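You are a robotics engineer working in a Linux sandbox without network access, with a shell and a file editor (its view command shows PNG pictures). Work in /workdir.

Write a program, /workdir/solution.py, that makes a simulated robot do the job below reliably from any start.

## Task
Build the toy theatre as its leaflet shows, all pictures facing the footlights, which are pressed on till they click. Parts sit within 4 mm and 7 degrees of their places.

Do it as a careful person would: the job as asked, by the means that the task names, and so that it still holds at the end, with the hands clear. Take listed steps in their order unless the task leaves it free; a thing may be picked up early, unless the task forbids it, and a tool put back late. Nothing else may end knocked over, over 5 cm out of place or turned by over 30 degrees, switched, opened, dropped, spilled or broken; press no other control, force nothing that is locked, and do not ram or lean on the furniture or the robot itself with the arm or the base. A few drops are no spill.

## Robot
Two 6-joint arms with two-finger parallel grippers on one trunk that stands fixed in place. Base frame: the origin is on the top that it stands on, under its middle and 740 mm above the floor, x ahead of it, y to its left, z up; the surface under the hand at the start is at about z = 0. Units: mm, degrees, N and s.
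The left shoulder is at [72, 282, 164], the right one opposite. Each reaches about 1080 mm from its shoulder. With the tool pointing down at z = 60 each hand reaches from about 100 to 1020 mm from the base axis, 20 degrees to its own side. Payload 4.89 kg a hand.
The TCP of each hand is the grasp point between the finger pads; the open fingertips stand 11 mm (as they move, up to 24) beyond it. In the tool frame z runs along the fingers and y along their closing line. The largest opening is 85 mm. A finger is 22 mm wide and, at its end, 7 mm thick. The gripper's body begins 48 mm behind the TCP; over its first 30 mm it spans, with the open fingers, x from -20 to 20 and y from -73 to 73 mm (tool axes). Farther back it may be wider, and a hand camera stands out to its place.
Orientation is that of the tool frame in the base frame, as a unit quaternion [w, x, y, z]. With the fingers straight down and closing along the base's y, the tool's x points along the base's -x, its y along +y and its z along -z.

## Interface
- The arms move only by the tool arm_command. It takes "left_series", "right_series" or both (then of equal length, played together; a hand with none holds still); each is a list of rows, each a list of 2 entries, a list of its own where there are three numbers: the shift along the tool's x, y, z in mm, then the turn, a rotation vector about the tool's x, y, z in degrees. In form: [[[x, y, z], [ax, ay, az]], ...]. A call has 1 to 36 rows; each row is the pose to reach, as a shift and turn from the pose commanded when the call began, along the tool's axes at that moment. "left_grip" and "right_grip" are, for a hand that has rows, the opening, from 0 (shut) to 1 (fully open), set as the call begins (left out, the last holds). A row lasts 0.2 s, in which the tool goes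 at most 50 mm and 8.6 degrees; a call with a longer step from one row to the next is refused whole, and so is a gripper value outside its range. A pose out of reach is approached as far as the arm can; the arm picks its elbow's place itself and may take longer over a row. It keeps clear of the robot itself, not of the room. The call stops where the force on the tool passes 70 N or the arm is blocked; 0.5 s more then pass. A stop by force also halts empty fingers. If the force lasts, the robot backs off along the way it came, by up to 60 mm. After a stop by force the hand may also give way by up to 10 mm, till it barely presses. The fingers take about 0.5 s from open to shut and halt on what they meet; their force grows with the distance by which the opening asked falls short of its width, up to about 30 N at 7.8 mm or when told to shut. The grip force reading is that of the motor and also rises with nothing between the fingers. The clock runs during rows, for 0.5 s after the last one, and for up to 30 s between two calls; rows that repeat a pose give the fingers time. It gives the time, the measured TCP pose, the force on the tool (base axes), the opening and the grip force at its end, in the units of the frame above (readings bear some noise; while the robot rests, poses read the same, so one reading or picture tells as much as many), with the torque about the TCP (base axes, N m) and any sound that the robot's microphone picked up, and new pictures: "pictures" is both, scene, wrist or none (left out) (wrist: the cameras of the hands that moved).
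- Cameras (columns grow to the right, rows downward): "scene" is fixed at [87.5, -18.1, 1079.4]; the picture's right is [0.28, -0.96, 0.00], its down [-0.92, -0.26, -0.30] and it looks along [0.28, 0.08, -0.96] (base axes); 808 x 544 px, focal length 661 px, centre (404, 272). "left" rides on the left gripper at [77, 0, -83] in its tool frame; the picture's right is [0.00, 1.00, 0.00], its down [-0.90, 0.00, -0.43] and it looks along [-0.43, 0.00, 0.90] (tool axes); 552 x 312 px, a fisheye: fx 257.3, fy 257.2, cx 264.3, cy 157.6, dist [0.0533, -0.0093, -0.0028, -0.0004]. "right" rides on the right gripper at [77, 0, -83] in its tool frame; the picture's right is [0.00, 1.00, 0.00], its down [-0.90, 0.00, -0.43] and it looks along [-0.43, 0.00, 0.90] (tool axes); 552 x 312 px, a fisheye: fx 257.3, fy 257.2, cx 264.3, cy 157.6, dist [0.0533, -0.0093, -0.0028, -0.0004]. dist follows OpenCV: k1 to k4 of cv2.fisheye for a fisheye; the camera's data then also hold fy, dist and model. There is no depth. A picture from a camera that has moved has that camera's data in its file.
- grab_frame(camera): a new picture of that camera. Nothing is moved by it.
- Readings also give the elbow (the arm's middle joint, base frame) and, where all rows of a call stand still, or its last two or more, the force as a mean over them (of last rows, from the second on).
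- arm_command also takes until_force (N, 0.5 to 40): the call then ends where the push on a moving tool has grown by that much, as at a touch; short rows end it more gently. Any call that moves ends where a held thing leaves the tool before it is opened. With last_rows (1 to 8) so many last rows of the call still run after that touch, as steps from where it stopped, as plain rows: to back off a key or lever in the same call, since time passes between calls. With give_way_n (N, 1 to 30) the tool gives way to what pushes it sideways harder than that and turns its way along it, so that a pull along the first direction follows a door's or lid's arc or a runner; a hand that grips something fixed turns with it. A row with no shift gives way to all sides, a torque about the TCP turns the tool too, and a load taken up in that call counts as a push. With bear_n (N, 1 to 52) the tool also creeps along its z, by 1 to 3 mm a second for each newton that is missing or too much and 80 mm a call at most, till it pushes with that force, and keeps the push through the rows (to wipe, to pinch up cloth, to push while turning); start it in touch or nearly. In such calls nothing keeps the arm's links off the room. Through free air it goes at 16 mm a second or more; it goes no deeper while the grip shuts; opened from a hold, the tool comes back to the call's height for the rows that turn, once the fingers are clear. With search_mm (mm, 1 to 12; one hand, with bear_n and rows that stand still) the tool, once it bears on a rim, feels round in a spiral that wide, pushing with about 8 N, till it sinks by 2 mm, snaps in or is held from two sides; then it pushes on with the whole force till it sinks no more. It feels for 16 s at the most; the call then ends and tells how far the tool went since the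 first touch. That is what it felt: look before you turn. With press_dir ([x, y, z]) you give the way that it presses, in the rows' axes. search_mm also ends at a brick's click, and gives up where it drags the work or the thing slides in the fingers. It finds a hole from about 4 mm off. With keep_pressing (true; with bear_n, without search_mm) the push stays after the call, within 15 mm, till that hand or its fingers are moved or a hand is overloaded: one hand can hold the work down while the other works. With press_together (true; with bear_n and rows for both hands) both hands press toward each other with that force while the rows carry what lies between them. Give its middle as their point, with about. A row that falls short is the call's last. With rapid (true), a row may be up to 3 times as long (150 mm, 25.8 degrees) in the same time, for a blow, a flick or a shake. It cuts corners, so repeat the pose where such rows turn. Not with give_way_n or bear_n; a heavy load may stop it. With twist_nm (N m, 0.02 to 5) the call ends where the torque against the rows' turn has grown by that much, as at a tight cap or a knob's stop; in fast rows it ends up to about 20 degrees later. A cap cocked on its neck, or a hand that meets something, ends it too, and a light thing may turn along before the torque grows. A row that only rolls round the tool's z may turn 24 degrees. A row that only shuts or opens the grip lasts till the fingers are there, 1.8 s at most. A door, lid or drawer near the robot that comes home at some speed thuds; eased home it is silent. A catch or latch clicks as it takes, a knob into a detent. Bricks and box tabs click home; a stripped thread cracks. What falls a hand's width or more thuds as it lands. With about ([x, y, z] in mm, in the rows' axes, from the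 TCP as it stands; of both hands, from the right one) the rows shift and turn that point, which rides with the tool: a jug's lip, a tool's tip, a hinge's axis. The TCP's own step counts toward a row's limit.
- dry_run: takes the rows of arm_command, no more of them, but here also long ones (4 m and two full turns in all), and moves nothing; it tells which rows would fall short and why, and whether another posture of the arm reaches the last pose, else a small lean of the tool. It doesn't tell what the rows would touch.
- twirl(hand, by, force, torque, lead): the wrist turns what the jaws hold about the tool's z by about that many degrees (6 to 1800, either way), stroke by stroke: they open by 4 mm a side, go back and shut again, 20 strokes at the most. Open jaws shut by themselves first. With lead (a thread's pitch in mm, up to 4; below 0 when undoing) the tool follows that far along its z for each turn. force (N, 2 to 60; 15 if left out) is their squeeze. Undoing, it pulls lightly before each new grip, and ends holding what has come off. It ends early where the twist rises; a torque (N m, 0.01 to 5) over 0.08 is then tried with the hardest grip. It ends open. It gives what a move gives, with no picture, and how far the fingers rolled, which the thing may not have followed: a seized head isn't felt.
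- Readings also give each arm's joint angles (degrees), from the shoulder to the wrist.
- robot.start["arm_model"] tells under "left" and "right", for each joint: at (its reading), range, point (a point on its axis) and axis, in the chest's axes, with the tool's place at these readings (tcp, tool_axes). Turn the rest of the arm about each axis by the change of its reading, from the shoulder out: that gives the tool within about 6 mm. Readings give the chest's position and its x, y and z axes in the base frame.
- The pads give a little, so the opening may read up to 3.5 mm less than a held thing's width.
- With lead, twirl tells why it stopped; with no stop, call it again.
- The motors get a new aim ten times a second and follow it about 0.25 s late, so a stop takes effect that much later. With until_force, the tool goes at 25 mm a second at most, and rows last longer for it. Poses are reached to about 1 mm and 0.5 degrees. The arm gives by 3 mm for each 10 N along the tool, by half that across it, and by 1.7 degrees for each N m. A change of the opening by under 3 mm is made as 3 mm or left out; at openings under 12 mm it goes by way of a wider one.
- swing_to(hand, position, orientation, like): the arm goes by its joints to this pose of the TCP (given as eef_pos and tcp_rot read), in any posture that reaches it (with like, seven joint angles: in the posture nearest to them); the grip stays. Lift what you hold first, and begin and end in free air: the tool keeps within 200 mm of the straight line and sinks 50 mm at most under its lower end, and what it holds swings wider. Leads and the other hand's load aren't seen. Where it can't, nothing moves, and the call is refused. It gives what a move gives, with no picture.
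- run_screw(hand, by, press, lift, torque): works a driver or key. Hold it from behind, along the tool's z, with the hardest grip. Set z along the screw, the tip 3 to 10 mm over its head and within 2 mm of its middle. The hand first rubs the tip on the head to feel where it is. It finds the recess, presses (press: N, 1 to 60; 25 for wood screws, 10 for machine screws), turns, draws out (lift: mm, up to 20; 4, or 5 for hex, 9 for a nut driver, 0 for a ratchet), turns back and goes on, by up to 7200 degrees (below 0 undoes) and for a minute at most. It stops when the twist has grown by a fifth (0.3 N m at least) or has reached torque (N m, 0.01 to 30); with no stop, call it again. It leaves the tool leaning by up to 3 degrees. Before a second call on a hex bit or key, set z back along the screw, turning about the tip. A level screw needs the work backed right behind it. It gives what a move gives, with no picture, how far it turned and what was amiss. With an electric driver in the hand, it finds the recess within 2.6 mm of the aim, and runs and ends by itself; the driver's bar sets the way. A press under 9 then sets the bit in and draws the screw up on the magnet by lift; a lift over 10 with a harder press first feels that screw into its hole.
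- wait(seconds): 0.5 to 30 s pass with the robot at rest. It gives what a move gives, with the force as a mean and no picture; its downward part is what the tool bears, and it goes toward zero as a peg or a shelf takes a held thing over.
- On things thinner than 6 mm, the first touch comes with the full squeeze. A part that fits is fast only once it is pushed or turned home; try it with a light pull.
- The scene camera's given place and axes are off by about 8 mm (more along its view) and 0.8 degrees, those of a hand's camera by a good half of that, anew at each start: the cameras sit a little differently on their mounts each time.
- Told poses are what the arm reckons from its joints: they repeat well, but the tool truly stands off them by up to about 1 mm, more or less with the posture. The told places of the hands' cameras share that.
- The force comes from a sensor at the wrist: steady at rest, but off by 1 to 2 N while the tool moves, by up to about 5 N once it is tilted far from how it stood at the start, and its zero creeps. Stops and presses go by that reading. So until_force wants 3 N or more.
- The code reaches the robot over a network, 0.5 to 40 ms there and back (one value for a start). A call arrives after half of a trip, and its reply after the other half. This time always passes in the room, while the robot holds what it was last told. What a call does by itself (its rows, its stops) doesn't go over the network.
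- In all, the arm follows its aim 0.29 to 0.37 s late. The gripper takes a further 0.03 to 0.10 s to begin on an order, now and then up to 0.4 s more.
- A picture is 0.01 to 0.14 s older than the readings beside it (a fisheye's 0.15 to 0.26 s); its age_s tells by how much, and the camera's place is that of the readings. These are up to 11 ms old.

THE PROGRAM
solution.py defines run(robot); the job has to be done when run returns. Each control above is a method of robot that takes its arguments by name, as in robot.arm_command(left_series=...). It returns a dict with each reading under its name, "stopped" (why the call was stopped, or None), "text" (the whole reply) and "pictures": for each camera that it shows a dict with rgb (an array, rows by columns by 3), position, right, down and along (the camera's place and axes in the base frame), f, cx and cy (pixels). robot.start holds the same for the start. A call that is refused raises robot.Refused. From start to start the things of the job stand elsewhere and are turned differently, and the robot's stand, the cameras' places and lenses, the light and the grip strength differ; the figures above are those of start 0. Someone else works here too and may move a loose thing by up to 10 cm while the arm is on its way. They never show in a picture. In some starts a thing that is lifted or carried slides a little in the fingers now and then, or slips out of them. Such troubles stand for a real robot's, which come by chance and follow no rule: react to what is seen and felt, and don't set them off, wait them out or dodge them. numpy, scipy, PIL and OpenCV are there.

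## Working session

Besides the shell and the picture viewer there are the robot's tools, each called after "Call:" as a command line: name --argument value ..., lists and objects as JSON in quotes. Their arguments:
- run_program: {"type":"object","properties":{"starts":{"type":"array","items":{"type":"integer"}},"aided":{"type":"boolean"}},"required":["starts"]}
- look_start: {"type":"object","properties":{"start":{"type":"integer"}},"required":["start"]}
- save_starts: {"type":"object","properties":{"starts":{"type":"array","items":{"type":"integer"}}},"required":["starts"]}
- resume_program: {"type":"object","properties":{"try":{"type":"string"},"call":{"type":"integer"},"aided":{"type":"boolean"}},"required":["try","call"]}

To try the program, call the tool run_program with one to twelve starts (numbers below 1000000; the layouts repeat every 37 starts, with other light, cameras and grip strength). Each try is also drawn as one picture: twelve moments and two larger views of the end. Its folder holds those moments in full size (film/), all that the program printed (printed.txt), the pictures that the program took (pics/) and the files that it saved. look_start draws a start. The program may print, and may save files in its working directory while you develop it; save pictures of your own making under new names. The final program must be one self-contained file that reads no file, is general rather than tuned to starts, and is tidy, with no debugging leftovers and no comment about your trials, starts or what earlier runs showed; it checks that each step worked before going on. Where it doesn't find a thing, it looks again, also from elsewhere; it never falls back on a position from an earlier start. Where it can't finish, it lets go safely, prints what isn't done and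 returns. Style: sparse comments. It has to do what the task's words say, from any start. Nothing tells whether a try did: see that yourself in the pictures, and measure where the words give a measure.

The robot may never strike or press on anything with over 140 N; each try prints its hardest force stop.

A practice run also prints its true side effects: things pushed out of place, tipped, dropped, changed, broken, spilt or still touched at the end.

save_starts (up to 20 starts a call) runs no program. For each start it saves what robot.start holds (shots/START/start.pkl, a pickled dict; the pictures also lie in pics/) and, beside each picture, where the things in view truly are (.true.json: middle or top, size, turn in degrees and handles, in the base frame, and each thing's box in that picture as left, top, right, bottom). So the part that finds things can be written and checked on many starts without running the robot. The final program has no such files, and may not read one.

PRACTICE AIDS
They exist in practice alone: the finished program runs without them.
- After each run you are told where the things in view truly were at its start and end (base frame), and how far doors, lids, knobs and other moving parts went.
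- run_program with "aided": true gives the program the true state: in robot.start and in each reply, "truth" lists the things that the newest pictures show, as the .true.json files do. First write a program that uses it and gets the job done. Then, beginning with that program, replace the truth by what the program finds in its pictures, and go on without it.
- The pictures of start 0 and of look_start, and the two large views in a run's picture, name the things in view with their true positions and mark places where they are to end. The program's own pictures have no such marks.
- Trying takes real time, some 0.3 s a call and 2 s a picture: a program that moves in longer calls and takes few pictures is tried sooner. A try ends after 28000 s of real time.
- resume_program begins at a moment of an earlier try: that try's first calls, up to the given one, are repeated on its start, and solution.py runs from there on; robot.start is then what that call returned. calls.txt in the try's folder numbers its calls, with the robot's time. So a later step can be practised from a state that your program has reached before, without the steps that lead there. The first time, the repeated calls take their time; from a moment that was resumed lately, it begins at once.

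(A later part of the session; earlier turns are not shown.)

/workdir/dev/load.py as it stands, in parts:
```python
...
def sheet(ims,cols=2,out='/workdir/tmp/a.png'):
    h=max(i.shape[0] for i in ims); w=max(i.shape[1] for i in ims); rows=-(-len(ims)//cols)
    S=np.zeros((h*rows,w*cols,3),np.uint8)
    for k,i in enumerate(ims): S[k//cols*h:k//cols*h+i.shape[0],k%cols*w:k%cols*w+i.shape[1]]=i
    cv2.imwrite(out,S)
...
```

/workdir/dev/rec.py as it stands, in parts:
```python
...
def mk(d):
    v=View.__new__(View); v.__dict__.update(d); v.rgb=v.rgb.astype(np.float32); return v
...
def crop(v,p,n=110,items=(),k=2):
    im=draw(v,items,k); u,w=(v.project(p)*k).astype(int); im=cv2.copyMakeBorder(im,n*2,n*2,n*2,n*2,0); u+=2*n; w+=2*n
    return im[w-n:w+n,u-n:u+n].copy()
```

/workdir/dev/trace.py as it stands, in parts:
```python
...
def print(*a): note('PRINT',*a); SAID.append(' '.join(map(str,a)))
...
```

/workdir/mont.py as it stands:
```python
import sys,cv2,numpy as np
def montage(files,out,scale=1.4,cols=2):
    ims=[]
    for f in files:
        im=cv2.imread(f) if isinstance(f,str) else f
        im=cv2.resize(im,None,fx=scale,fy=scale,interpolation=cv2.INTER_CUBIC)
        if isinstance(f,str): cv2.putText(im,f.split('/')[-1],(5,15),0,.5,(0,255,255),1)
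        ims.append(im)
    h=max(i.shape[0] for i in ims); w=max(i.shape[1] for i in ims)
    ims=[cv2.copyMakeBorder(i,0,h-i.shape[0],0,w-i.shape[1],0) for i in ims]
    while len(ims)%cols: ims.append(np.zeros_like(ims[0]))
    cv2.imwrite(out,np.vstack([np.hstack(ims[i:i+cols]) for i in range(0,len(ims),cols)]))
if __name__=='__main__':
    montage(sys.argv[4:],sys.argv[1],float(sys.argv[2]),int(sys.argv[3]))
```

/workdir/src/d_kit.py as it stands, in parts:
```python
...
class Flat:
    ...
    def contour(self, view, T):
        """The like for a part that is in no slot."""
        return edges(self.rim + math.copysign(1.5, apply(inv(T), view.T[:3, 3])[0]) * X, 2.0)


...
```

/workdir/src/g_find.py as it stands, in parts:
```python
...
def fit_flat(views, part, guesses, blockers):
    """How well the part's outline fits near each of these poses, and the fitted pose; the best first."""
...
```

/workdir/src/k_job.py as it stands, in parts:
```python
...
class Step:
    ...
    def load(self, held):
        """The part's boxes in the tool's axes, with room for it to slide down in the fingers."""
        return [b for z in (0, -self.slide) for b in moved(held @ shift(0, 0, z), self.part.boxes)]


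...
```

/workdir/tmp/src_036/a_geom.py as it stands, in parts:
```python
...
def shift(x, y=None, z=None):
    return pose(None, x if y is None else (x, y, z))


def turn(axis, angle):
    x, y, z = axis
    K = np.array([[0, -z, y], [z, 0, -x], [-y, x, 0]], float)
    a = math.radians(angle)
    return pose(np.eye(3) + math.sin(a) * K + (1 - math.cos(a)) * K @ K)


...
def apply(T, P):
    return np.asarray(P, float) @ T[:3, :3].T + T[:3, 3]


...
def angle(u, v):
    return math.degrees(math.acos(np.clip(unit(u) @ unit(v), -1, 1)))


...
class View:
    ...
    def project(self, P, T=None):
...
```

View /workdir/tmp/a.png

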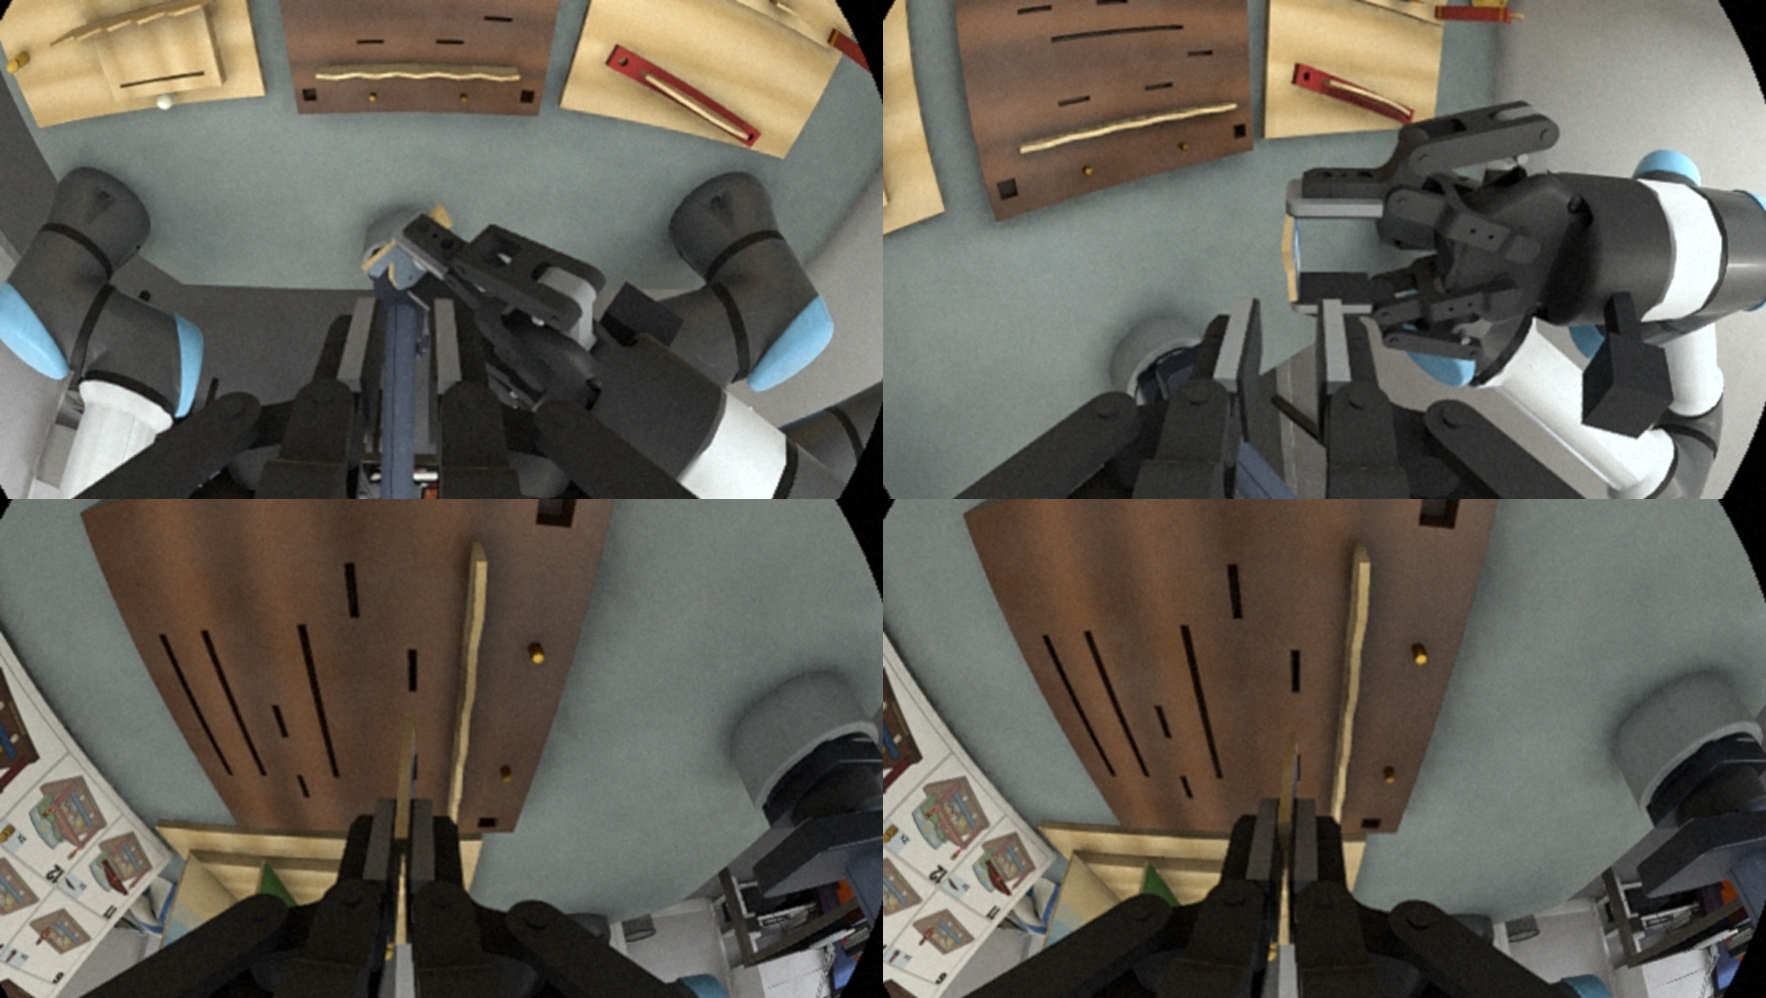

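```bash
cd /workdir; cat dev/rec.py; sed -n '/def find_in_slot/,/def find(/p' src/h_desk.py | head -150; sed -n '/^def spread/,$p' src/g_find.py | head -150
```

```text
exec(open('/workdir/dev/load.py').read())
def mk(d):
    v=View.__new__(View); v.__dict__.update(d); v.rgb=v.rgb.astype(np.float32); return v
def records(pat='037_*'):
    out=[]
    for f in sorted(glob.glob(f'/workdir/runs/{pat}/rec.pkl')):
        for r in pickle.load(open(f,'rb')):
            r['V']=[mk(d) for d in r['V']]; r['W']=[mk(d) for d in r['W']]; r['run']=f.split('/')[-2]; out.append(r)
    return out
def desk_of(r):
    job=Job(FakeRobot(1)); d=job.desk; d.things,d.poses,d.under=dict(r['things']),dict(r['poses']),dict(r['under']); d.travel=150.
    d.shapes={k:moved(inv(T),d.things[k]) for k,T in d.poses.items()}
    for h in job.hands: setq(h,h.ik(PARKS[h.name][0]))
    return job
def crop(v,p,n=110,items=(),k=2):
    im=draw(v,items,k); u,w=(v.project(p)*k).astype(int); im=cv2.copyMakeBorder(im,n*2,n*2,n*2,n*2,0); u+=2*n; w+=2*n
    return im[w-n:w+n,u-n:u+n].copy()
    def find_in_slot(self, part):
        """Whether a panel or figure that is not accounted for stands in or on its slot in the rack or the stage."""
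        for base, place in ((part.rack, (*part.stored, BOARD)), ("stage", (*part.slot, SEAT))):
            self.put(part.name, self.poses[base] @ shift(place), part.boxes, base)
            p = apply(self.poses[part.name], (0, 0, 0.7 * part.height))
            views = list(itertools.islice(self.close_views(p, FACING, ((55, 200), (70, 260)), [part.name]), 2))
            for view in views:
                self.refit(view, base)
            slot, solids = self.poses[part.name], self.solids([part.name])
            guesses = [slot @ shift(0, 0, TAB + z) @ turn(X, tilt) @ shift(0, 0, -TAB) for z, tilt in WEDGED]
            guesses += [slot @ shift(x, 0, TAB) for x in (0, 5, -5)]
            T, share = max((refine(views, T, part.rows, solids, (2, 3, 2, 2, 2, 1), move=any_way) for T in guesses), key=lambda fit: fit[1])
            if share > 0.6:
                self.put(part.name, T if np.abs(apply(T, part.rim) - apply(slot, part.rim)).max() > 5 else slot, on=base)
                return True
            self.remove(part.name)
        return False

    def find_fallen(self, part, near):
        """The pose of a panel or figure that has fallen near a point, or elsewhere along its way."""
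        start, end = apply(self.poses[part.rack], (*part.stored, 0)), apply(self.poses["stage"], (*part.slot, 0))
        for p in (near, start, end, (start + end) / 2):
            views = list(itertools.islice(self.close_views(np.r_[p[:2], 30], AROUND, ((70, 300), (60, 330))), 4))
            fits = fit_flat(views, part, self.guess_flat(views, part, p), self.solids()) if views else []
            for guess in distinct([T for fit, T in fits if fit > 0.5], part, 3):
                T = self.inspect_flat(part, guess)
                if T is not None:
                    P = apply(T, np.vstack([edges(part.rim)[:, :3], part.face]))
                    above = P[:, 2] - 1.5 * abs(T[2, 0]) - floor_at(P, self.supports())
                    return shift(0, 0, -min(above[np.abs(above) < 3], default=0)) @ T
        raise Missing("it is not in sight between its rack and the stage")

    def inspect_flat(self, part, guess, hand=None):
        """The pose of a loose panel or figure about there, from views of its faces; or None."""
        name, views = f"loose {part.name}", []
        self.put(name, guess, part.boxes)
        azimuths = yaw_of(guess) + np.array([0, 180, 45, -135, -45, 135, 90, -90])
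        for view in self.close_views((guess @ part.middle)[:3, 3], azimuths, ((55, 200), (70, 240), (42, 240)), hand=hand):
            if abs(unit(apply(inv(guess @ part.middle), view.T[:3, 3]))[0]) > 0.3:
                views.append(view)
            if len(views) == 3:
                break
        self.remove(name)
        for fit, T in fit_flat(views, part, (guess, guess @ turn(Z, 180)), self.solids()) if views else ():
            if fit > 0.6 and right_way_round(views, part, T, self.solids()):
                return T
        return None

    def guess_flat(self, views, part, near):
        bases = [b for name in BASES for b in self.things[name]]
        marks = [apply(B, edges(rectangle(0, 0, *half[:2], z), 2.0)[:, :3]) for B, half in bases for z in (half[2], -half[2])]
        marks += [apply(self.poses["stage"], STAGE_ROWS[:, :3])]
        marks += [apply(self.poses[STORED[name][1]], rows[:, :3]) for name, rows in RACK_HOLES.items()]
        return flat_guesses(views, part, near, np.vstack(marks), bases, self.boxes([*BASES, "walls", "post"]))

    def hand_for(self, p):
        """The hand on that side, with the other one parked."""
        hand = self.rig.left if p[1] > self.poses["stage"][1, 3] - 110 else self.rig.right
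        self.park(self.rig.other(hand))
        return hand

    def sweep(self, near):
        """Views of the whole desk, first from above and then aslant, the nearest to a point first."""
        back, middle = self.poses["leaflet"][0, 3], self.poses["stage"][1, 3]
        spots = [np.array([x, middle + y, 0]) for x in np.linspace(150, back + 70, 3) for y in range(-450, 451, 225)]
        spots = [np.r_[near[:2], 0]] + sorted(spots, key=lambda p: norm(p[:2] - near[:2]) + 300 * (abs(p[1] - near[1]) > 340))
        for elevations, azimuths in (((75, 60), (0, -45, 45, -90, 90, 180)), ((45, 58), (-90, 90, 180, -135, 135, 45, -45))):
            for p in spots:
                hand = self.hand_for(p)
                gaps = self.gauge(hand)
                goals = [looking_at(p, azimuth, elevation, 310) for elevation in elevations for azimuth in azimuths]
                views = (self.look(hand, goal) for goal in goals if self.fits(hand, goal, gaps))
                yield from itertools.islice(filter(None, views), 1)

    def close_views(self, p, azimuths, ranges, without=(), hand=None):
        """Views of a point, each from a new side."""
        hand, taken = hand or self.hand_for(p), []
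        gaps, solids = self.gauge(hand), self.solids(without)
        for elevation, reach in ranges:
            for azimuth in azimuths:
                goal = looking_at(p, azimuth, elevation, reach)
                if (all(abs(wrap(azimuth - other)) > 44 for other in taken) and self.fits(hand, goal, gaps)
                        and not hidden((goal @ CAMERA)[:3, 3], p + 3 * Z[None], solids)[0]):
                    view = self.look(hand, goal)
                    if view:
                        taken.append(azimuth)
                        yield view

    def inspect_knob(self, solid, guess):
        """The pose of a footlight or finial that lies there in plain sight, or None, and the views taken."""
        p, half = guess[:3, 3].copy(), shift(0, 0, solid.height / 2)
        p[2] = floor_at(p, self.supports()) + solid.height / 2
        views = []
        for view in self.close_views(p, AROUND, ((55, 160), (65, 190), (42, 190), (45, 240), (70, 260))):
            views.append(view)
            if len(views) > 1:
                T, fit, lead = fit_knob(views, solid, p, self.supports(), self.solids())
                cover, spill = coverage(views, solid, T, self.solids())
                if cover.max() < 0.2 or spill.mean() > 0.32:
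                    return None, views
                if (fit > 0.7 and lead > 0.2) or len(views) == 4:
                    break
                p[:2] = (T @ half)[:2, 3]
        if len(views) > 1 and fit > 0.42 and cover.mean() > 0.6:
            tilt = angle(T[:3, 2], Z)
            rest = min((0, 88 if solid is FINIAL else 90, 180), key=lambda a: abs(a - tilt))
            if abs(rest - tilt) < 12:
                T = shift((T @ half)[:3, 3]) @ turn(Z, math.degrees(math.atan2(T[1, 2], T[0, 2]))) @ turn(Y, rest) @ inv(half)
            return T, views
        return None, views

    def inspect_pillar(self, guess, name):
        """The pose of a pillar that stands or lies near there, or None, and the views taken."""
        p, known = guess[:3, 3] + 25 * Z, self.boxes([other for other in self.things if other.startswith("loose pillar")])
        views = list(itertools.islice(self.close_views(p, AROUND, ((65, 300), (75, 300), (52, 350))), 3))
        T = red_bar(views, p, self.solids(), known) if views else None
        if T is not None:
            self.put(name, T, PILLAR.boxes)
            for view in itertools.islice(self.close_views((T @ PILLAR_MIDDLE)[:3, 3], AROUND, ((58, 220), (70, 240), (45, 260))), 4):
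                views.append(view)
                T, fit, lead = fit_pillar(views, T, self.solids())
                body, ends = (red_share(views, apply(T, np.outer(z, Z)), self.solids()) for z in (range(30, 104, 6), (1, 132)))
                if len(views) > 4 and fit > 0.55 and lead > 0.03 and body > 0.55 and ends < 0.4:
                    return T, views
        return None, views

    def inspect_header(self, guess):
        """The header's pose with its painted side at -x, or None, and the views taken."""
        azimuths = yaw_of(guess) + np.array([0, 180, 45, -135, -45, 135, 90, -90])
        views = []
        for view in self.close_views(guess[:3, 3] + 20 * Z, azimuths, ((58, 200), (70, 240), (45, 260))):
            views.append(view)
            if len(views) > 1:
                T, share = self.fit_header(views, guess)
                side = painted_side(views, T, self.solids())
                ends = apply(T, [(x, y, BEAM) for x in (-7, 7) for y in (-106, -88, 88, 106)])
                if share > 0.6 and abs(side) > 0.3 and red_share(views, ends, self.solids()) > 0.6:
                    return T @ turn(Z, 0 if side > 0 else 180), views
                if len(views) == 4 or share < 0.3:
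                    break
        return None, views

    def fit_header(self, views, guess):
        best, solids = (guess, 0.0), self.solids()
        rest = (lambda T: T) if guess[2, 3] > 100 else (lambda T: laid(T, self.supports()))
        for offset in ((0, 0, 0), (0, 10, 0), (0, -10, 0), (0, 0, 5), (0, 0, -5), (7, 0, 0), (-7, 0, 0), (0, 20, 0), (0, -20, 0),
                       *itertools.product((-7, 7), (0,), (-4, 4))):
            T = guess @ flat(*offset)
            for reaches in ((10, 7, 4), (4, 2.5)):
                T, _ = refine(views, rest(T), HEADER.rows, solids, (6, 6, 3), reaches)
def spread(count):
    """Turns that take z evenly over the upper half of all directions."""
    return [turn(Z, 137.5 * k) @ turn(Y, math.degrees(math.acos(1 - k / count))) for k in range(count)]


def fresh_edges(view, marks, clutter):
    """For eight directions, how well each pixel shows an edge that is neither one of the marks nor on the clutter."""
    uv = np.stack(np.meshgrid(np.arange(1.0, view.w, 3), np.arange(1.0, view.h, 3)), -1)
    plain = cv2.resize(np.uint8(unblocked(view, uv, view.T[:3, 3] + 900 * Z, clutter)), (view.w, view.h))
    for u, v in view.project(marks):
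        cv2.circle(plain, (round(u), round(v)), 2, 0, -1)
    dv, du = np.gradient(cv2.GaussianBlur(np.log(view.rgb + 10), (0, 0), 0.8), axis=(0, 1))
    across = [np.linalg.norm(dv * math.cos(a) - du * math.sin(a), axis=2) for a in np.pi / 8 * np.arange(8)]
    maps = [cv2.dilate(plain * np.clip((across[k] - across[k - 4] - 0.012) / 0.05, 0, 1), np.ones((3, 3))) for k in range(8)]
    return np.array([cv2.GaussianBlur(image, (0, 0), 1.5) - cv2.GaussianBlur(image, (0, 0), 8) for image in maps])


def flat_guesses(views, part, near, marks, bases, clutter, span=120, cell=3.0):
    """Poses near a point whose outline gathers the most fresh edges, the best first; the part stands on an edge or lies."""
    margin, count = math.ceil(np.linalg.norm(apply(inv(part.middle), part.rim), axis=1).max() / cell), round(span / cell)
    steps = cell * np.arange(-count - margin, count + margin + 1)
    P = np.stack(np.meshgrid(near[0] + steps, near[1] + steps, 1.5 + cell * np.arange(2 * margin + 11), indexing="ij"), -1)
    ways = np.array([T[:3, 2] for T in spread(32)])
    votes = np.zeros((len(ways), *P.shape[:3]), np.int16)
    for view in views:
        maps, uv = np.int16(100 * fresh_edges(view, marks, clutter)), view.project(P)
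        u, v = np.moveaxis(np.clip(uv.round().astype(int), 0, (view.w - 1, view.h - 1)), -1, 0)
        maps[:, [0, -1]] = maps[:, :, [0, -1]] = 0
        slopes = np.float32([view.project(P + axis) - uv for axis in (X, Y, Z)])
        for vote, way in zip(votes, np.float32(ways)):
            along = np.tensordot(way, slopes, 1)
            vote += maps[np.rint(np.arctan2(along[..., 1], along[..., 0]) * 8 / np.pi).astype(int) % 8, v, u]
    votes[:, distance(P.reshape(-1, 3), bases).reshape(P.shape[:3]) < -2.5] = -40 * len(views)
    rows = carried(inv(part.middle), edges(part.rim, 1.0))
    rows, found = rows[::len(rows) // 50], []
    for facing, side, spin in itertools.product(spread(110), (90, -90), range(0, 360, 6 if margin > 25 else 9)):
        R = facing @ turn(Z, spin) @ turn(Y, side)
        if abs(R[1, 0]) < 0.65 and R[0, 0] > -0.5:
            own = carried(R, rows)
            lift = round(-own[:, 2].min() / cell)
            cells, total = np.rint(own[:, :3] / cell).astype(int) + (margin, margin, lift), np.zeros((2 * count + 1,) * 2 + (10,), np.int16)
            for way, (i, j, k) in zip(np.abs(own[:, 3:6] @ ways.T).argmax(1), cells):
                total += votes[way, i:i + 2 * count + 1, j:j + 2 * count + 1, k:k + 10]
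            best = np.add(np.unravel_index(total.argmax(), total.shape), (margin, margin, lift))
            found.append((total.max() / len(rows) / len(views), shift(P[tuple(best)]) @ R @ inv(part.middle)))
    return distinct([T for _, T in sorted(found, key=lambda guess: -guess[0])], part, 16)


def distinct(poses, part, most):
    kept = []
    for T in poses:
        if len(kept) < most and all(np.abs(apply(T, part.rim) - apply(other, part.rim)).max() > 12 for other in kept):
            kept.append(T)
    return kept


def fit_flat(views, part, guesses, blockers):
    """How well the part's outline fits near each of these poses, and the fitted pose; the best first."""
    found = []
    for T in guesses:
        for reaches in ((5, 3), (2.5, 2)):
            T, _ = refine(views, T, part.contour, blockers, (3, 3, 3, 5, 5, 5), reaches, lambda *x: part.middle @ twist(x) @ inv(part.middle))
        found.append((agreement(views, part.contour, T, blockers), T))
    return sorted(found, key=lambda fit: -fit[0])


def right_way_round(views, part, T, blockers):
    """Whether the views show paint where this pose has the part's front, and bare wood where it has its back."""
    votes = 0.0
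    for view in views:
        side = math.copysign(1, apply(inv(T), view.T[:3, 3])[0])
        P = apply(T, part.face + 1.5 * side * X)
        shown = seen(view, P, blockers)
        if shown.any():
            votes += side * shown.mean() * np.clip((SHADES["wood"](*view.colours(P[shown])).mean() - 0.85) / 0.1, -1, 1)
    return votes > 0.25 * len(views)
```

```bash
cd /workdir; cat > dev/g1.py <<'E'
exec(open('/workdir/dev/rec.py').read())
S={r[0]:r for r in pickle.load(open('runs/041_start5/views.pkl','rb'))}
part=FLATS['whale']
V=[mk(S[n][2]) for n in (116,117,118,119,120)]
print([ (n,S[n][1]) for n in S if n>98])
# pose on the desk and grasp -> giver's estimate
desk=[mk(S[n][2]) for n in (99,100,102,106)]
for spin in range(0,360,30):
  for yaw in (90,-90):
    pass
best=[]
for sgn in (1,-1):
  for a in range(0,360,20):
    g=shift(212,-34.5,183)@turn(Z,89)@turn(Y,48)@turn(X,0)
G=[shift(212.2,-34.5,183.1)@turn(Z,88.7)@turn(Y,a)@turn(X,b) for a in range(-60,61,10) for b in range(-60,61,10)]
G=[g for g in G if abs(angle(g[:3,2],Z)-48)<7]
F=fit_flat(V[:4],part,G,[])
for f,T in F[:4]: print(f,T.round(2))
T=F[0][1]
ims=[]
for v in V:
    ims.append(crop(v,(T@part.middle)[:3,3],n=160,items=[apply(T,part.contour(v,T)[:,:3])],k=5))
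sheet(ims,3)
E
grep -n "def draw" -A12 dev/load.py; python dev/g1.py
```

```text
44:def draw(view,items,scale=2):
45-    im=cv2.resize(np.ascontiguousarray(view.rgb[...,::-1]).astype(np.uint8),None,fx=scale,fy=scale,interpolation=cv2.INTER_CUBIC)
46-    for uv,col in items:
47-        for p in np.asarray(uv).reshape(-1,2):
48-            if np.all(np.abs(p)<5000): cv2.circle(im,tuple(int(a) for a in ((p+.5)*scale-.5)*8),6,col,-1,cv2.LINE_AA,3)
49-    return im
50-def leaflet_boxes(T):
51-    return [box((0,-210,-3),(297,210,0),T@turn(Y,-55)), box((60,-210,0),(180,210,80),T), box((175,-900,0),(400,900,1200),T), box((-900,-900,0),(400,-620,1200),T)]
52-def truth_desk(n):
53-    job=Job(FakeRobot(n)); d=job.desk; t={x['name']:x for x in shot_truth(n)}
54-    P=lambda x: flat(*x['centre'][:2],x['yaw']+90)
55-    A=P(t['waves panel'])@shift(105,60,0); B=P(t['sailing boat figure'])@shift(-25,20,0)
56-    for name,T in zip(BASES,(P(t['theatre stage']),A,B)): d.put(name,T,BASES[name][4])
[(99, 'left'), (100, 'left'), (102, 'left'), (106, 'right'), (116, 'left'), (117, 'left'), (118, 'left'), (119, 'left'), (120, 'left'), (129, 'left'), (131, 'left'), (148, 'left')]
0.6856186178392769 [[ 1.0000e-02 -9.3000e-01 -3.6000e-01  2.1289e+02]
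 [ 6.7000e-01 -2.6000e-01  6.9000e-01 -3.4020e+01]
 [-7.4000e-01 -2.5000e-01  6.3000e-01  1.8128e+02]
 [ 0.0000e+00  0.0000e+00  0.0000e+00  1.0000e+00]]
0.6177342001349027 [[-0.0000e+00 -9.9000e-01 -1.7000e-01  2.0966e+02]
 [ 7.6000e-01 -1.1000e-01  6.4000e-01 -3.5020e+01]
 [-6.5000e-01 -1.2000e-01  7.5000e-01  1.8098e+02]
 [ 0.0000e+00  0.0000e+00  0.0000e+00  1.0000e+00]]
0.6157054169105696 [[ 0.0000e+00 -9.5000e-01 -3.2000e-01  2.1445e+02]
 [ 7.7000e-01 -2.1000e-01  6.1000e-01 -3.3480e+01]
 [-6.4000e-01 -2.5000e-01  7.3000e-01  1.8291e+02]
 [ 0.0000e+00  0.0000e+00  0.0000e+00  1.0000e+00]]
0.5971073377781013 [[-5.0000e-02 -8.2000e-01 -5.8000e-01  2.1028e+02]
 [ 7.5000e-01 -4.1000e-01  5.2000e-01 -3.4410e+01]
 [-6.6000e-01 -4.1000e-01  6.3000e-01  1.8087e+02]
 [ 0.0000e+00  0.0000e+00  0.0000e+00  1.0000e+00]]Traceback (most recent call last):
  File "/workdir/dev/g1.py", line 22, in <module>
    ims.append(crop(v,(T@part.middle)[:3,3],n=160,items=[apply(T,part.contour(v,T)[:,:3])],k=5))
               ~~~~^^^^^^^^^^^^^^^^^^^^^^^^^^^^^^^^^^^^^^^^^^^^^^^^^^^^^^^^^^^^^^^^^^^^^^^^^^^^
  File "<string>", line 16, in crop
  File "<string>", line 46, in draw
ValueError: too many values to unpack (expected 2)
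```

```bash
cd /workdir; python - <<'E'
s=open('dev/g1.py').read()
s=s[:s.index("T=F[0][1]")]+'''
print(S[116][4].round(1))
for f,T in F[:12]: print(round(f,2),T[:3,3].round(1),T[:3,2].round(2))
T=F[0][1]
ims=[]
for v in V:
    ims.append(crop(v,(T@part.middle)[:3,3],n=200,items=[(v.project(apply(T,part.contour(v,T)[:,:3])),(0,0,255))],k=5))
sheet(ims,3)
'''
s=s.replace("for f,T in F[:4]: print(f,T.round(2))\n","")
open('dev/g1.py','w').write(s)
E
python dev/g1.py
```

```text
[(99, 'left'), (100, 'left'), (102, 'left'), (106, 'right'), (116, 'left'), (117, 'left'), (118, 'left'), (119, 'left'), (120, 'left'), (129, 'left'), (131, 'left'), (148, 'left')]
[[ -0.    1.    0.  197.5]
 [  0.9   0.   -0.4  59.7]
 [ -0.4  -0.   -0.9 313. ]
 [  0.    0.    0.    1. ]]
0.69 [212.9 -34.  181.3] [-0.36  0.69  0.63]
0.62 [209.7 -35.  181. ] [-0.17  0.64  0.75]
0.62 [214.5 -33.5 182.9] [-0.32  0.61  0.73]
0.6 [210.3 -34.4 180.9] [-0.58  0.52  0.63]
0.58 [212.9 -34.2 180.5] [-0.21  0.72  0.66]
0.57 [210.8 -34.8 181.3] [-0.44  0.57  0.69]
0.55 [214.7 -33.6 184.2] [-0.66  0.16  0.73]
0.53 [214.  -33.6 183. ] [-0.52  0.42  0.74]
0.51 [214.6 -34.1 182.2] [-0.05  0.73  0.68]
0.47 [211.2 -33.6 185.4] [-0.76  0.16  0.63]
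0.47 [212.3 -34.  182.1] [-0.64  0.25  0.72]
0.46 [210.8 -33.2 182.5] [0.22 0.72 0.66]
```

View /workdir/tmp/a.png

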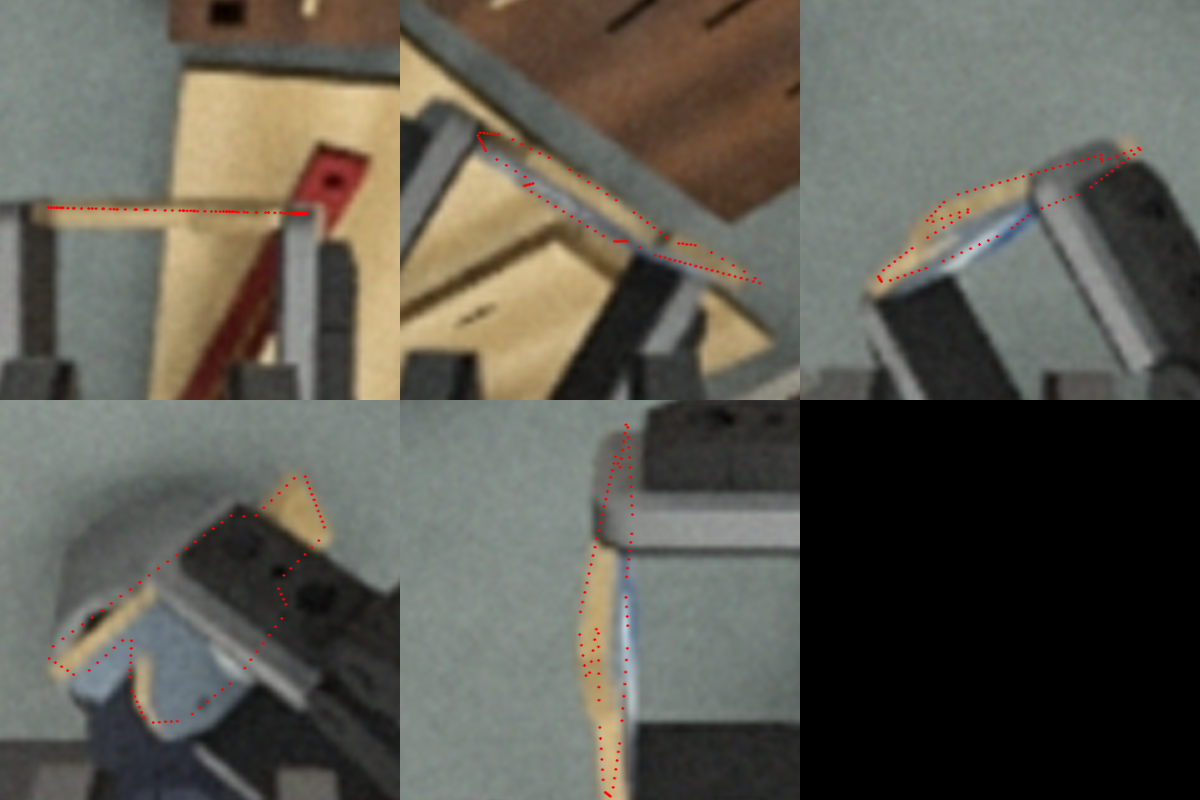

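```bash
cd /workdir; cat src/e_room.py src/f_see.py; sed -n '/^def refine/,/^def /p;/^def agreement/,/^def /p' src/c_fit.py
```

```text
# ---------------------------------------------------------------- keeping clear

POST = [box((-52, -52, 0), (52, 52, 45)), box((-70, -32, 0), (42, 32, 130)), box((-90, -28, 0), (18, 28, 1100))]
OUTS = ((0, 0, 0), (60, 0, 0), (0, 80, 0), (-90, 0, 0), (0, 0, 70), (-60, 0, 35))
CAMERA = pose(np.column_stack([[0, 1, 0], [-0.9026, 0, -0.4305], [-0.4305, 0, 0.9026]]), (77, 0, -83))


def skin(boxes, spacing):
    """Points spread over the faces of the boxes."""
    out = [np.zeros((0, 3))]
    for B, half in boxes:
        P = np.stack(np.meshgrid(*[np.linspace(-h, h, math.ceil(2 * h / spacing) + 1) for h in half]), -1).reshape(-1, 3)
        out.append(apply(B, P[(np.abs(P) > half - 1e-6).any(1)]))
    return np.vstack(out)


def gripper_skin(width, known={}):
    """Points on the fingers and on the rest of the gripper."""
    width = round(width)
    if width not in known:
        boxes = gripper_boxes(width)
        tips = [boxes[i] for i in (2, 3, 7, 8)]
        rest = [b for i, b in enumerate(boxes) if i not in (2, 3, 7, 8)]
        P = skin(rest, 12.0)
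        known[width] = skin(tips, 4.0), P[distance(P, rest) > -1]
    return known[width]


def beads(ends):
    """Spheres along the links: middles, radii and link numbers."""
    counts = (4, 4, 12, 4, 12, 5, 4, 4)
    link = np.repeat(np.arange(8), counts)
    s = np.concatenate([np.linspace(0, 1, n) for n in counts])[:, None]
    return ends[link, 0] * (1 - s) + ends[link, 1] * s, RADII[link], link


def apart(P, r, Q, s):
    return float((np.sqrt(np.maximum((P * P).sum(1)[:, None] + (Q * Q).sum(1) - 2 * P @ Q.T, 0)) - s - np.reshape(r, (-1, 1))).min())


def looking_at(target, azimuth, elevation, reach):
    """Tool pose whose camera has the target in its middle."""
    R = down((0, 0, 0), azimuth, elevation - 64.5)
    C = R @ CAMERA
    return shift(np.asarray(target, float) - C[:3, 2] * reach - C[:3, 3]) @ R


class Room:
    """What stands where, and ways between it."""

    def __init__(self, rig):
        self.rig = rig
        self.things = {"post": POST}
        self.travel = 290.0

    def boxes(self, without=()):
        return [b for name, boxes in self.things.items() if name not in without for b in boxes]

    def gauge(self, hand, width=None, without=(), load=None, other=None):
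        """A function of the joint angles: the gaps left by the fingers with their load, and by all else."""
        boxes = self.boxes(without)
        tips, body = gripper_skin(hand.width if width is None else width)
        tips = np.vstack([tips, skin(hand.load if load is None else load, 4.0)])
        span = np.linalg.norm(np.vstack([tips, body]), axis=1).max() + 40
        middles, sizes = np.array([B[:3, 3] for B, _ in boxes]), np.array([norm(half) for _, half in boxes])
        mate = self.rig.other(hand)
        if other is not False:
            T, ends = mate.frames(mate.q if other is None else other)
            mate_middles, mate_radii, _ = beads(ends)
            mate_boxes = moved(T, gripper_boxes(mate.width) + mate.load)

        def gaps(q):
            T, ends = hand.frames(q)
            near = [b for b, k in zip(boxes, np.linalg.norm(middles - T[:3, 3], axis=1) - sizes < span) if k]
            P, Q = apply(T, tips), apply(T, body)
            C, r, link = beads(ends)
            far, own, Q3 = link >= 3, link <= 2, np.vstack([Q[::3], P[::12]])
            fine = min(distance(P, near).min(), P[:, 2].min())
            coarse = min(distance(Q, near).min() + 6, Q[:, 2].min() + 6, (distance(C[link >= 2], boxes) - r[link >= 2]).min(),
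                         (C[far, 2] - r[far]).min(), apart(Q3, 0, C[link <= 4], r[link <= 4]) - 13,
                         apart(C[link >= 5], r[link >= 5], C[own], r[own]) - 13)
            if other is not False:
                coarse = min(coarse, apart(C, r, mate_middles, mate_radii) - 10, apart(Q3, 0, mate_middles, mate_radii) - 10,
                             (distance(C[far], mate_boxes) - r[far]).min() - 5, distance(Q3, mate_boxes).min() - 5)
            return fine, coarse

        return gaps

    def fits(self, hand, T, gaps, fine=15.0, coarse=15.0):
        q = hand.ik(T)
        return q is not None and all(np.greater_equal(gaps(q), (fine, coarse)))

    def way_out(self, hand, T, lift, gaps):
        """Whether the hand can rise clear, once it has been lifted from this pose."""
        return any(all(self.fits(hand, hand.aside(T, lift + 100 * k, *np.multiply(out, k)), gaps, 0, 2) for k in (0, 0.5, 1)) for out in OUTS)

    def ways(self, hand, goal, width=None, floor=0.0, margin=14.0):
        """Clear ways to the goal as lists of poses, the lowest first; they cross over at the height `floor` or more."""
        ends, gauges = (hand.aim, goal), (self.gauge(hand, max(hand.width, width or 0)), self.gauge(hand, width))
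        if not self.fits(hand, goal, gauges[1], -1, 0):
            return
        least = [np.minimum(gaps(hand.q if q is None else q), margin) - 1.5 for gaps, q in zip(gauges, map(hand.ik, ends))]

        def clear(way, gaps=gauges[0]):
            for T in way[4::5] + [T for i, T in enumerate(way) if i % 5 != 4]:
                need = np.full(2, margin - 1.5)
                for end, low in zip(ends, least):
                    gone = min(norm((T - end)[:2, 3]) - 12, norm((T - end)[:3, 3]) - 50)
                    need = np.minimum(need, low + max(gone, 0) * np.array([0.5, 0.08]))
                if not self.fits(hand, T, gaps, *need):
                    return False
            return True

        @functools.cache
        def leave(end, z, out):
            way = between(ends[end], hand.aside(ends[end], z - ends[end][2, 3], *out), 22)
            return clear(way, gauges[end]) and [ends[end]] + way

        if norm((goal - ends[0])[:2, 3]) > 30:
            floor = max(floor, 45 + skin(hand.load, 500)[:, 2].max() if hand.load else self.travel)
        floor = max(floor, min(T[2, 3] for T in ends))
        levels = [{max(z, floor, T[2, 3]) for z in (0, 100, 130, 160, 200, 240, 290, 340)} for T in ends]
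        options = sorted(itertools.product(levels[0], OUTS, levels[1], OUTS),
                         key=lambda o: o[0] + o[2] + abs(o[0] - o[2]) / 2 + 4 * (norm(o[1]) + norm(o[3])))
        side = math.copysign(1, hand.base[1])
        vias = (lambda T: T, lambda T: hand.aside(T, 60, 120), lambda T: down((380, 230 * side, 300)), lambda T: down((430, 400 * side, 300)))
        for via, option in itertools.product(vias, options):
            out, back = leave(0, *option[:2]), leave(1, *option[2:])
            if out and back:
                a, b = hand.ik(out[-1]), hand.ik(back[-1])
                middle = hand.ik(via(hand.fk((a + b) / 2)))
                if middle is None or not clear([hand.fk(q) for q in (middle, (a + middle) / 2, (middle + b) / 2)]):
                    continue
                across = swing(hand, a, middle) + swing(hand, middle, b)
                if clear(across):
                    yield thinned(ends[0], out[1:] + across + back[-2::-1])

    def allowed(self, hand, way):
        """Whether the robot itself takes this way to its end."""
        picked = [way[i] for i in np.unique(np.linspace(0, len(way) - 1, min(len(way), 36)).round().astype(int))]
        rows, last = [], np.zeros(3)
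        for T in picked:
            step = untwist(inv(hand.aim) @ T)
            last = min(step[3:], step[3:] - 360 * unit(step[3:]), key=lambda r: norm(r - last))
            rows.append([step[:3].round(2).tolist(), last.round(2).tolist()])
        try:
            reply = self.rig.call("dry_run", **{f"{hand.name}_series": rows})
        except self.rig.robot.Refused:
            return True
        return "fall short" not in reply["text"]

    def go(self, hand, goal, then=(), floor=0.0, **options):
        """Move to the goal by a clear way; `then` are poses that must be in reach from there."""
        ways = (way for margin in ((14, 8) if hand.load else (14,)) for way in self.ways(hand, goal, options.get("grip"), floor, margin))
        for way in itertools.islice(ways, 3):
            if self.allowed(hand, way + list(then)):
                stopped = hand.play(way, **options)
                if stopped or norm(hand.T[:3, 3] - goal[:3, 3]) > 8:
                    raise Blocked(f"the {hand.name} hand was stopped on its way: {stopped}")
                hand.unloaded = hand.force
                return True
        return False


def swing(hand, a, b):
    """Poses along an even change of the joint angles, without the first."""
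    n = 1
    while True:
        way = [hand.fk(a + (b - a) * i / n) for i in range(n + 1)]
        steps = np.array([untwist(inv(A) @ B) for A, B in zip(way, way[1:])])
        excess = max(np.linalg.norm(steps[:, :3], axis=1).max() / 22, np.linalg.norm(steps[:, 3:], axis=1).max() / 3.9)
        if excess <= 1:
            return way[1:]
        n = max(n + 1, math.ceil(n * excess))


def thinned(start, way):
    """Drop the poses that lie in line with their neighbours, as far as a row's length allows."""
    out = [start]
    for T, after in zip(way, way[1:]):
        step, part = untwist(inv(out[-1]) @ after), untwist(inv(out[-1]) @ T)
        bend = norm(np.cross(part[:3], unit(step[:3])))
        if norm(step[:3]) > 45 or norm(step[3:]) > 7.9 or bend > 2:
            out.append(T)
    return out[1:] + [way[-1]]


# ---------------------------------------------------------------- measuring

BOARD_ROWS = edges(rectangle(0, 0, 140, 160, BOARD), 4.0, sign=1)


def any_way(*x):
    return twist(x)


def refine(views, T, rows, blockers=(), sigma=(3, 3, 2), reaches=(7, 4, 2.5, 2), move=flat):
    """Fit a thing's pose; `rows` are its edges, or a function of view and pose that gives them."""
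    def shown(view):
        own = rows(view, T) if callable(rows) else rows
        return own[seen(view, apply(T, own[:, :3]), blockers)] if len(own) else own

    visible = [(view, view.T, shown(view)) for view in views]
    if sum(len(own) for _, _, own in visible) < 12:
        return T, 0.0
    x, share = fit_edges(lambda x: [(view, C, T @ move(*x), own) for view, C, own in visible], sigma, reaches)
    return T @ move(*x), share


def bears_out(view, T, rows):
    """The share of the edges that the view confirms, of those along y or of the others, whichever is less."""
    along = np.abs(rows[:, 4]) > 0.9
    return min((refine([view], T, rows[k], sigma=(0.3, 0.3, 0.1), reaches=(2,))[1] for k in (along, ~along) if k.sum() > 15), default=0)


def settle(views, T, rows, blockers=(), **options):
    """Like refine, from a rough pose."""
    best = (T, 0.0)
    for guess in [(0, 0, 0), (0, 0, 4), (0, 0, -4), (8, 0, 0), (-8, 0, 0), (0, 8, 0), (0, -8, 0), (0, 0, 8), (0, 0, -8)]:
        found = refine(views, T @ flat(*guess), rows, blockers, (8, 8, 4), (10, 7, 4, 2.5))[0]
        best = max(best, refine(views, found, rows, blockers, **options), key=lambda fit: fit[1])
        if best[1] > 0.85:
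            break
    return best


def calibrate(views, stage, blockers):
    """Fit a hand camera's mount together with the stage's pose."""
    mount = views[0].mount
    visible = [STAGE_ROWS[seen(view, apply(stage, STAGE_ROWS[:, :3]), blockers)] for view in views]
    x, share = fit_edges(lambda x: [(view, view.told @ twist(x[:6]), stage @ flat(*x[6:]), rows) for view, rows in zip(views, visible)],
                         [5, 5, 5, 0.7, 0.7, 0.7, 5, 5, 2], (14, 10, 7, 4, 2.5, 2, 2), np.r_[mount, 0, 0, 0])
    return x[:6], stage @ flat(*x[6:]), share
```

```bash
cd /workdir; sed -n 1,135p src/h_desk.py; grep -n "def agreement" -A14 src/g_find.py; sed -n '/^def seen/,/^def /p;/^def hidden/,/^def /p' src/c_fit.py src/a_geom.py
```

```text
# ---------------------------------------------------------------- the desk

LEAFLET = [box((0, -220, -3), (297, 220, 0), turn(Y, -55)), box((15, -215, 0), (180, 215, 20)), box((60, -215, 0), (180, 215, 80))]
LEAFLET_ROWS = edges(apply(turn(Y, -55), rectangle(148.5, 0, 148.5, 212, 0)), 5.0, sign=1)
BASES = {"stage": ("stage", DECK, (98, 112), STAGE_ROWS, STAGE_BOXES),
         **{name: ("board", BOARD, (140, 160), BOARD_ROWS, boxes) for name, boxes in RACK_BOXES.items()}}
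OVERVIEWS = {"right": [((330, -170, 300), 25), ((470, -270, 330), 12)],
             "left": [((470, 430, 330), 15), ((360, 520, 300), 32), ((370, 330, 290), 40), ((330, 130, 300), 32), ((470, 130, 330), 20)]}
AROUND, FACING = (0, -90, 90, 180, -45, 45, -135, 135), (0, 45, -45, 180, 135, -135)
WEDGED = ((0, 0), (2, 6), (2, -6), (6, 12), (6, -12), (9, 0))
PARKS = {"left": [down((420, 380, 300)), down((380, 560, 330)), down((250, 740, 330), 60), down((-20, 800, 330), 90)],
         "right": [down((400, -280, 300))]}


class Desk(Room):
    """The room as the hand cameras find it."""

    def __init__(self, rig):
        super().__init__(rig)
        self.poses, self.shapes, self.under = {}, {}, {}
        self.leads = {FOOTLIGHT: [], FINIAL: [], HEADER: [], PILLAR: []}
        self.cloths, self.count = [], itertools.count()

    def put(self, name, T, boxes=None, on=None):
        """Note where a thing is; what stands on it goes along."""
        for rider in [other for other, base in self.under.items() if base == name]:
            self.put(rider, T @ inv(self.poses[name]) @ self.poses[rider], on=name)
        self.shapes[name] = boxes or self.shapes[name]
        self.poses[name], self.things[name], self.under[name] = T, moved(T, self.shapes[name]), on

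    def remove(self, name):
        for table in (self.things, self.poses, self.under):
            table.pop(name, None)
        for leads in self.leads.values():
            leads[:] = [lead for lead in leads if lead[2] != name]

    def supports(self):
        return self.things["stage"][:1] + self.things["panels"] + self.things["figures"]

    def solids(self, without=()):
        """The boxes that block a view, sunk a little so that they leave what lies on them in sight."""
        return moved(shift(0, 0, -2.5), self.boxes([*without, "walls", *(name for name in self.things if name.startswith("loose"))]))

    def park(self, hand, goal=None):
        goal = PARKS[hand.name][0] if goal is None else goal
        if norm(hand.T[:3, 3] - goal[:3, 3]) > 10 and not self.go(hand, goal):
            raise Blocked(f"the {hand.name} hand finds no way aside")

    def look(self, hand, goal, **options):
        """The hand's view from there, or None if it has no way there."""
        return hand.view() if self.go(hand, goal, look=True, **options) else None

    def survey(self):
        """Find the stage, the racks and the leaflet, calibrate both cameras on the stage and note the loose parts."""
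        hands = (self.rig.right, self.rig.left)
        for hand in hands:
            p = hand.T[:3, 3]
            hand.line(down((min(p[0], 480), p[1], 330)))
        views = []
        for yaw in (0, 20):
            for hand in hands:
                own = [self.look(hand, down(p, yaw, lean)) for p, lean in OVERVIEWS[hand.name]]
                own = [view for view in own if view]
                balance(own)
                views += own
                self.park(hand)
            if self.lay_out(views):
                break
        else:
            raise Blocked("the stage and the racks are not found")
        self.travel = 150.0
        for hand in hands:
            self.calibrate(hand, [view for view in views if view.mount is hand.mount])
        for name in RACK_BOXES:
            self.put(name, settle(views, self.poses[name], BOARD_ROWS, self.solids([name]))[0])
        fits = [refine(views, self.poses["leaflet"] @ shift(0, y, 0), LEAFLET_ROWS, self.solids(["leaflet"]), (10, 10, 3), (10, 7, 4, 2.5))
                for y in range(-60, 61, 12)]
        self.put("leaflet", max(fits, key=lambda fit: fit[1])[0])
        self.notice(views)
        self.cloths = [Cloth(self, p) for p in self.heaps(views, 47)]

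    def lay_out(self, views):
        yaws = range(-30, 31, 3)
        stage, score = match(shade_plan(views, "stage", DECK), (98, 112), (112, 126), yaws)
        boards = shade_plan(views, "board", BOARD)
        first, _ = match(boards, (140, 160), (156, 176), yaws)
        second, other = match(blank(boards, first, (140, 160)), (140, 160), (156, 176), yaws)
        paper = cv2.morphologyEx(shade_plan(views, "paper", 0), cv2.MORPH_CLOSE, np.ones((51, 51), np.uint8))
        leaflet, third = match(paper, (30, 214), (44, 240), range(-12, 13, 2), ahead=14)
        if min(score, other, third) < 0.4:
            return False
        for name, T in zip(BASES, [stage] + sorted((first, second), key=lambda T: -T[1, 3])):
            self.put(name, settle(views, T, BASES[name][3])[0], BASES[name][4])
        for name, (part, rack, place) in STORED.items():
            self.put(name, self.poses[rack] @ shift(*place, BOARD), part.boxes, rack)
        self.put("leaflet", leaflet @ shift(-30, 0, 0), LEAFLET)
        back, right = self.poses["leaflet"][0, 3] + 172, self.poses["figures"][1, 3] - 325
        self.things["walls"] = [box((back, -1200, 0), (back + 300, 1200, 1200)), box((-900, right - 300, 0), (back, right, 1200))]
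        return True

    def calibrate(self, hand, views):
        side = math.copysign(1, hand.base[1])
        for _ in range(3):
            middle, close = apply(self.poses["stage"], (0, 0, DECK)), []
            for azimuth, elevation, reach in ((90, 64, 180), (0, 70, 220), (-90, 64, 170), (-170, 70, 190)):
                goals = [looking_at(middle, side * azimuth * k, elevation + up, reach + 4 * up) for k in (1, 0.7) for up in (0, 10)]
                close += itertools.islice(filter(None, (self.look(hand, goal) for goal in goals)), 1)
            for x, y in itertools.product((0, 8, -8), repeat=2):
                mount, stage, share = calibrate(views + close, shift(x, y, 0) @ self.poses["stage"], self.solids(["stage"]))
                if share > 0.8:
                    hand.mount[:] = mount
                    self.put("stage", stage)
                    return self.park(hand)
            self.relocate(hand, "stage")
            views = []
        raise Blocked(f"the {hand.name} camera does not make out the stage")

    def marks(self, view, base):
        """The edges that the view shows of the stage or a rack and of the parts on it, in its axes."""
        T, groups = self.poses[base], [(base, BASES[base][3])]
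        groups += [(base, rows) for name, rows in RACK_HOLES.items() if STORED[name][1] == base != self.under.get(name)]
        groups += [(name, carried(inv(T) @ self.poses[name], part.rows(view, self.poses[name])))
                   for name, part in PARTS.items() if self.under.get(name) == base and not (base == "stage" and name in FLATS)]
        return np.vstack([rows[seen(view, apply(T, rows[:, :3]), self.solids([name]))] for name, rows in groups])

    def refit(self, view, name):
        """Fit the stage or a rack to the view; returns how well that bears out."""
        rows = self.marks(view, name)
        T, _ = refine([view], self.poses[name], rows, reaches=(5, 3, 2, 2))
        self.put(name, T)
        return bears_out(view, T, rows)

    def approach(self, hand, name, hover, target, **options):
189:def agreement(views, outline, T, blockers):
190-    """From 0 to 1: how well the pictures bear out the part's outline."""
191-    scores = [np.zeros(1)]
192-    for view in views:
193-        rows = outline(view, T)
194-        rows = rows[seen(view, apply(T, rows[:, :3]), blockers)] if len(rows) else rows
195-        if len(rows):
196-            uv, _, strength = trace(view, view.T, T, rows, 2)
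197-            miss = np.linalg.norm(uv - view.project(apply(T, rows[:, :3])), axis=1)
198-            scores.append(np.minimum(strength / 0.15, 1) * np.exp(-0.5 * (miss / 0.8) ** 2))
199-    return float(np.concatenate(scores).mean())
200-
201-
202-def coverage(views, solid, T, blockers):
203-    """For each view, how much of the part's silhouette shows its colour, and how much of a ring around that."""
def hidden(origin, P, boxes, grow=0.0):
    """Which points have one of the boxes between them and the origin."""
    out = np.zeros(len(P), bool)
    for B, half in boxes:
        o = (origin - B[:3, 3]) @ B[:3, :3]
        d = (P - origin) @ B[:3, :3]
        d[np.abs(d) < 1e-9] = 1e-9
        a, b = (-half - grow - o) / d, (half + grow - o) / d
        near, far = np.minimum(a, b).max(1), np.maximum(a, b).min(1)
        out |= (near < far) & (near > 0) & (near < 1)
    return out


def distance(P, boxes):
def seen(view, P, blockers=(), grow=1.5):
    """Which points the picture shows."""
    origin = view.T[:3, 3]
    return in_picture(view, view.project(P)) & ~hidden(origin, P, view.blockers, 2.5) & ~hidden(origin, P, blockers, grow)


def trace(view, camera, T, rows, reach):
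```

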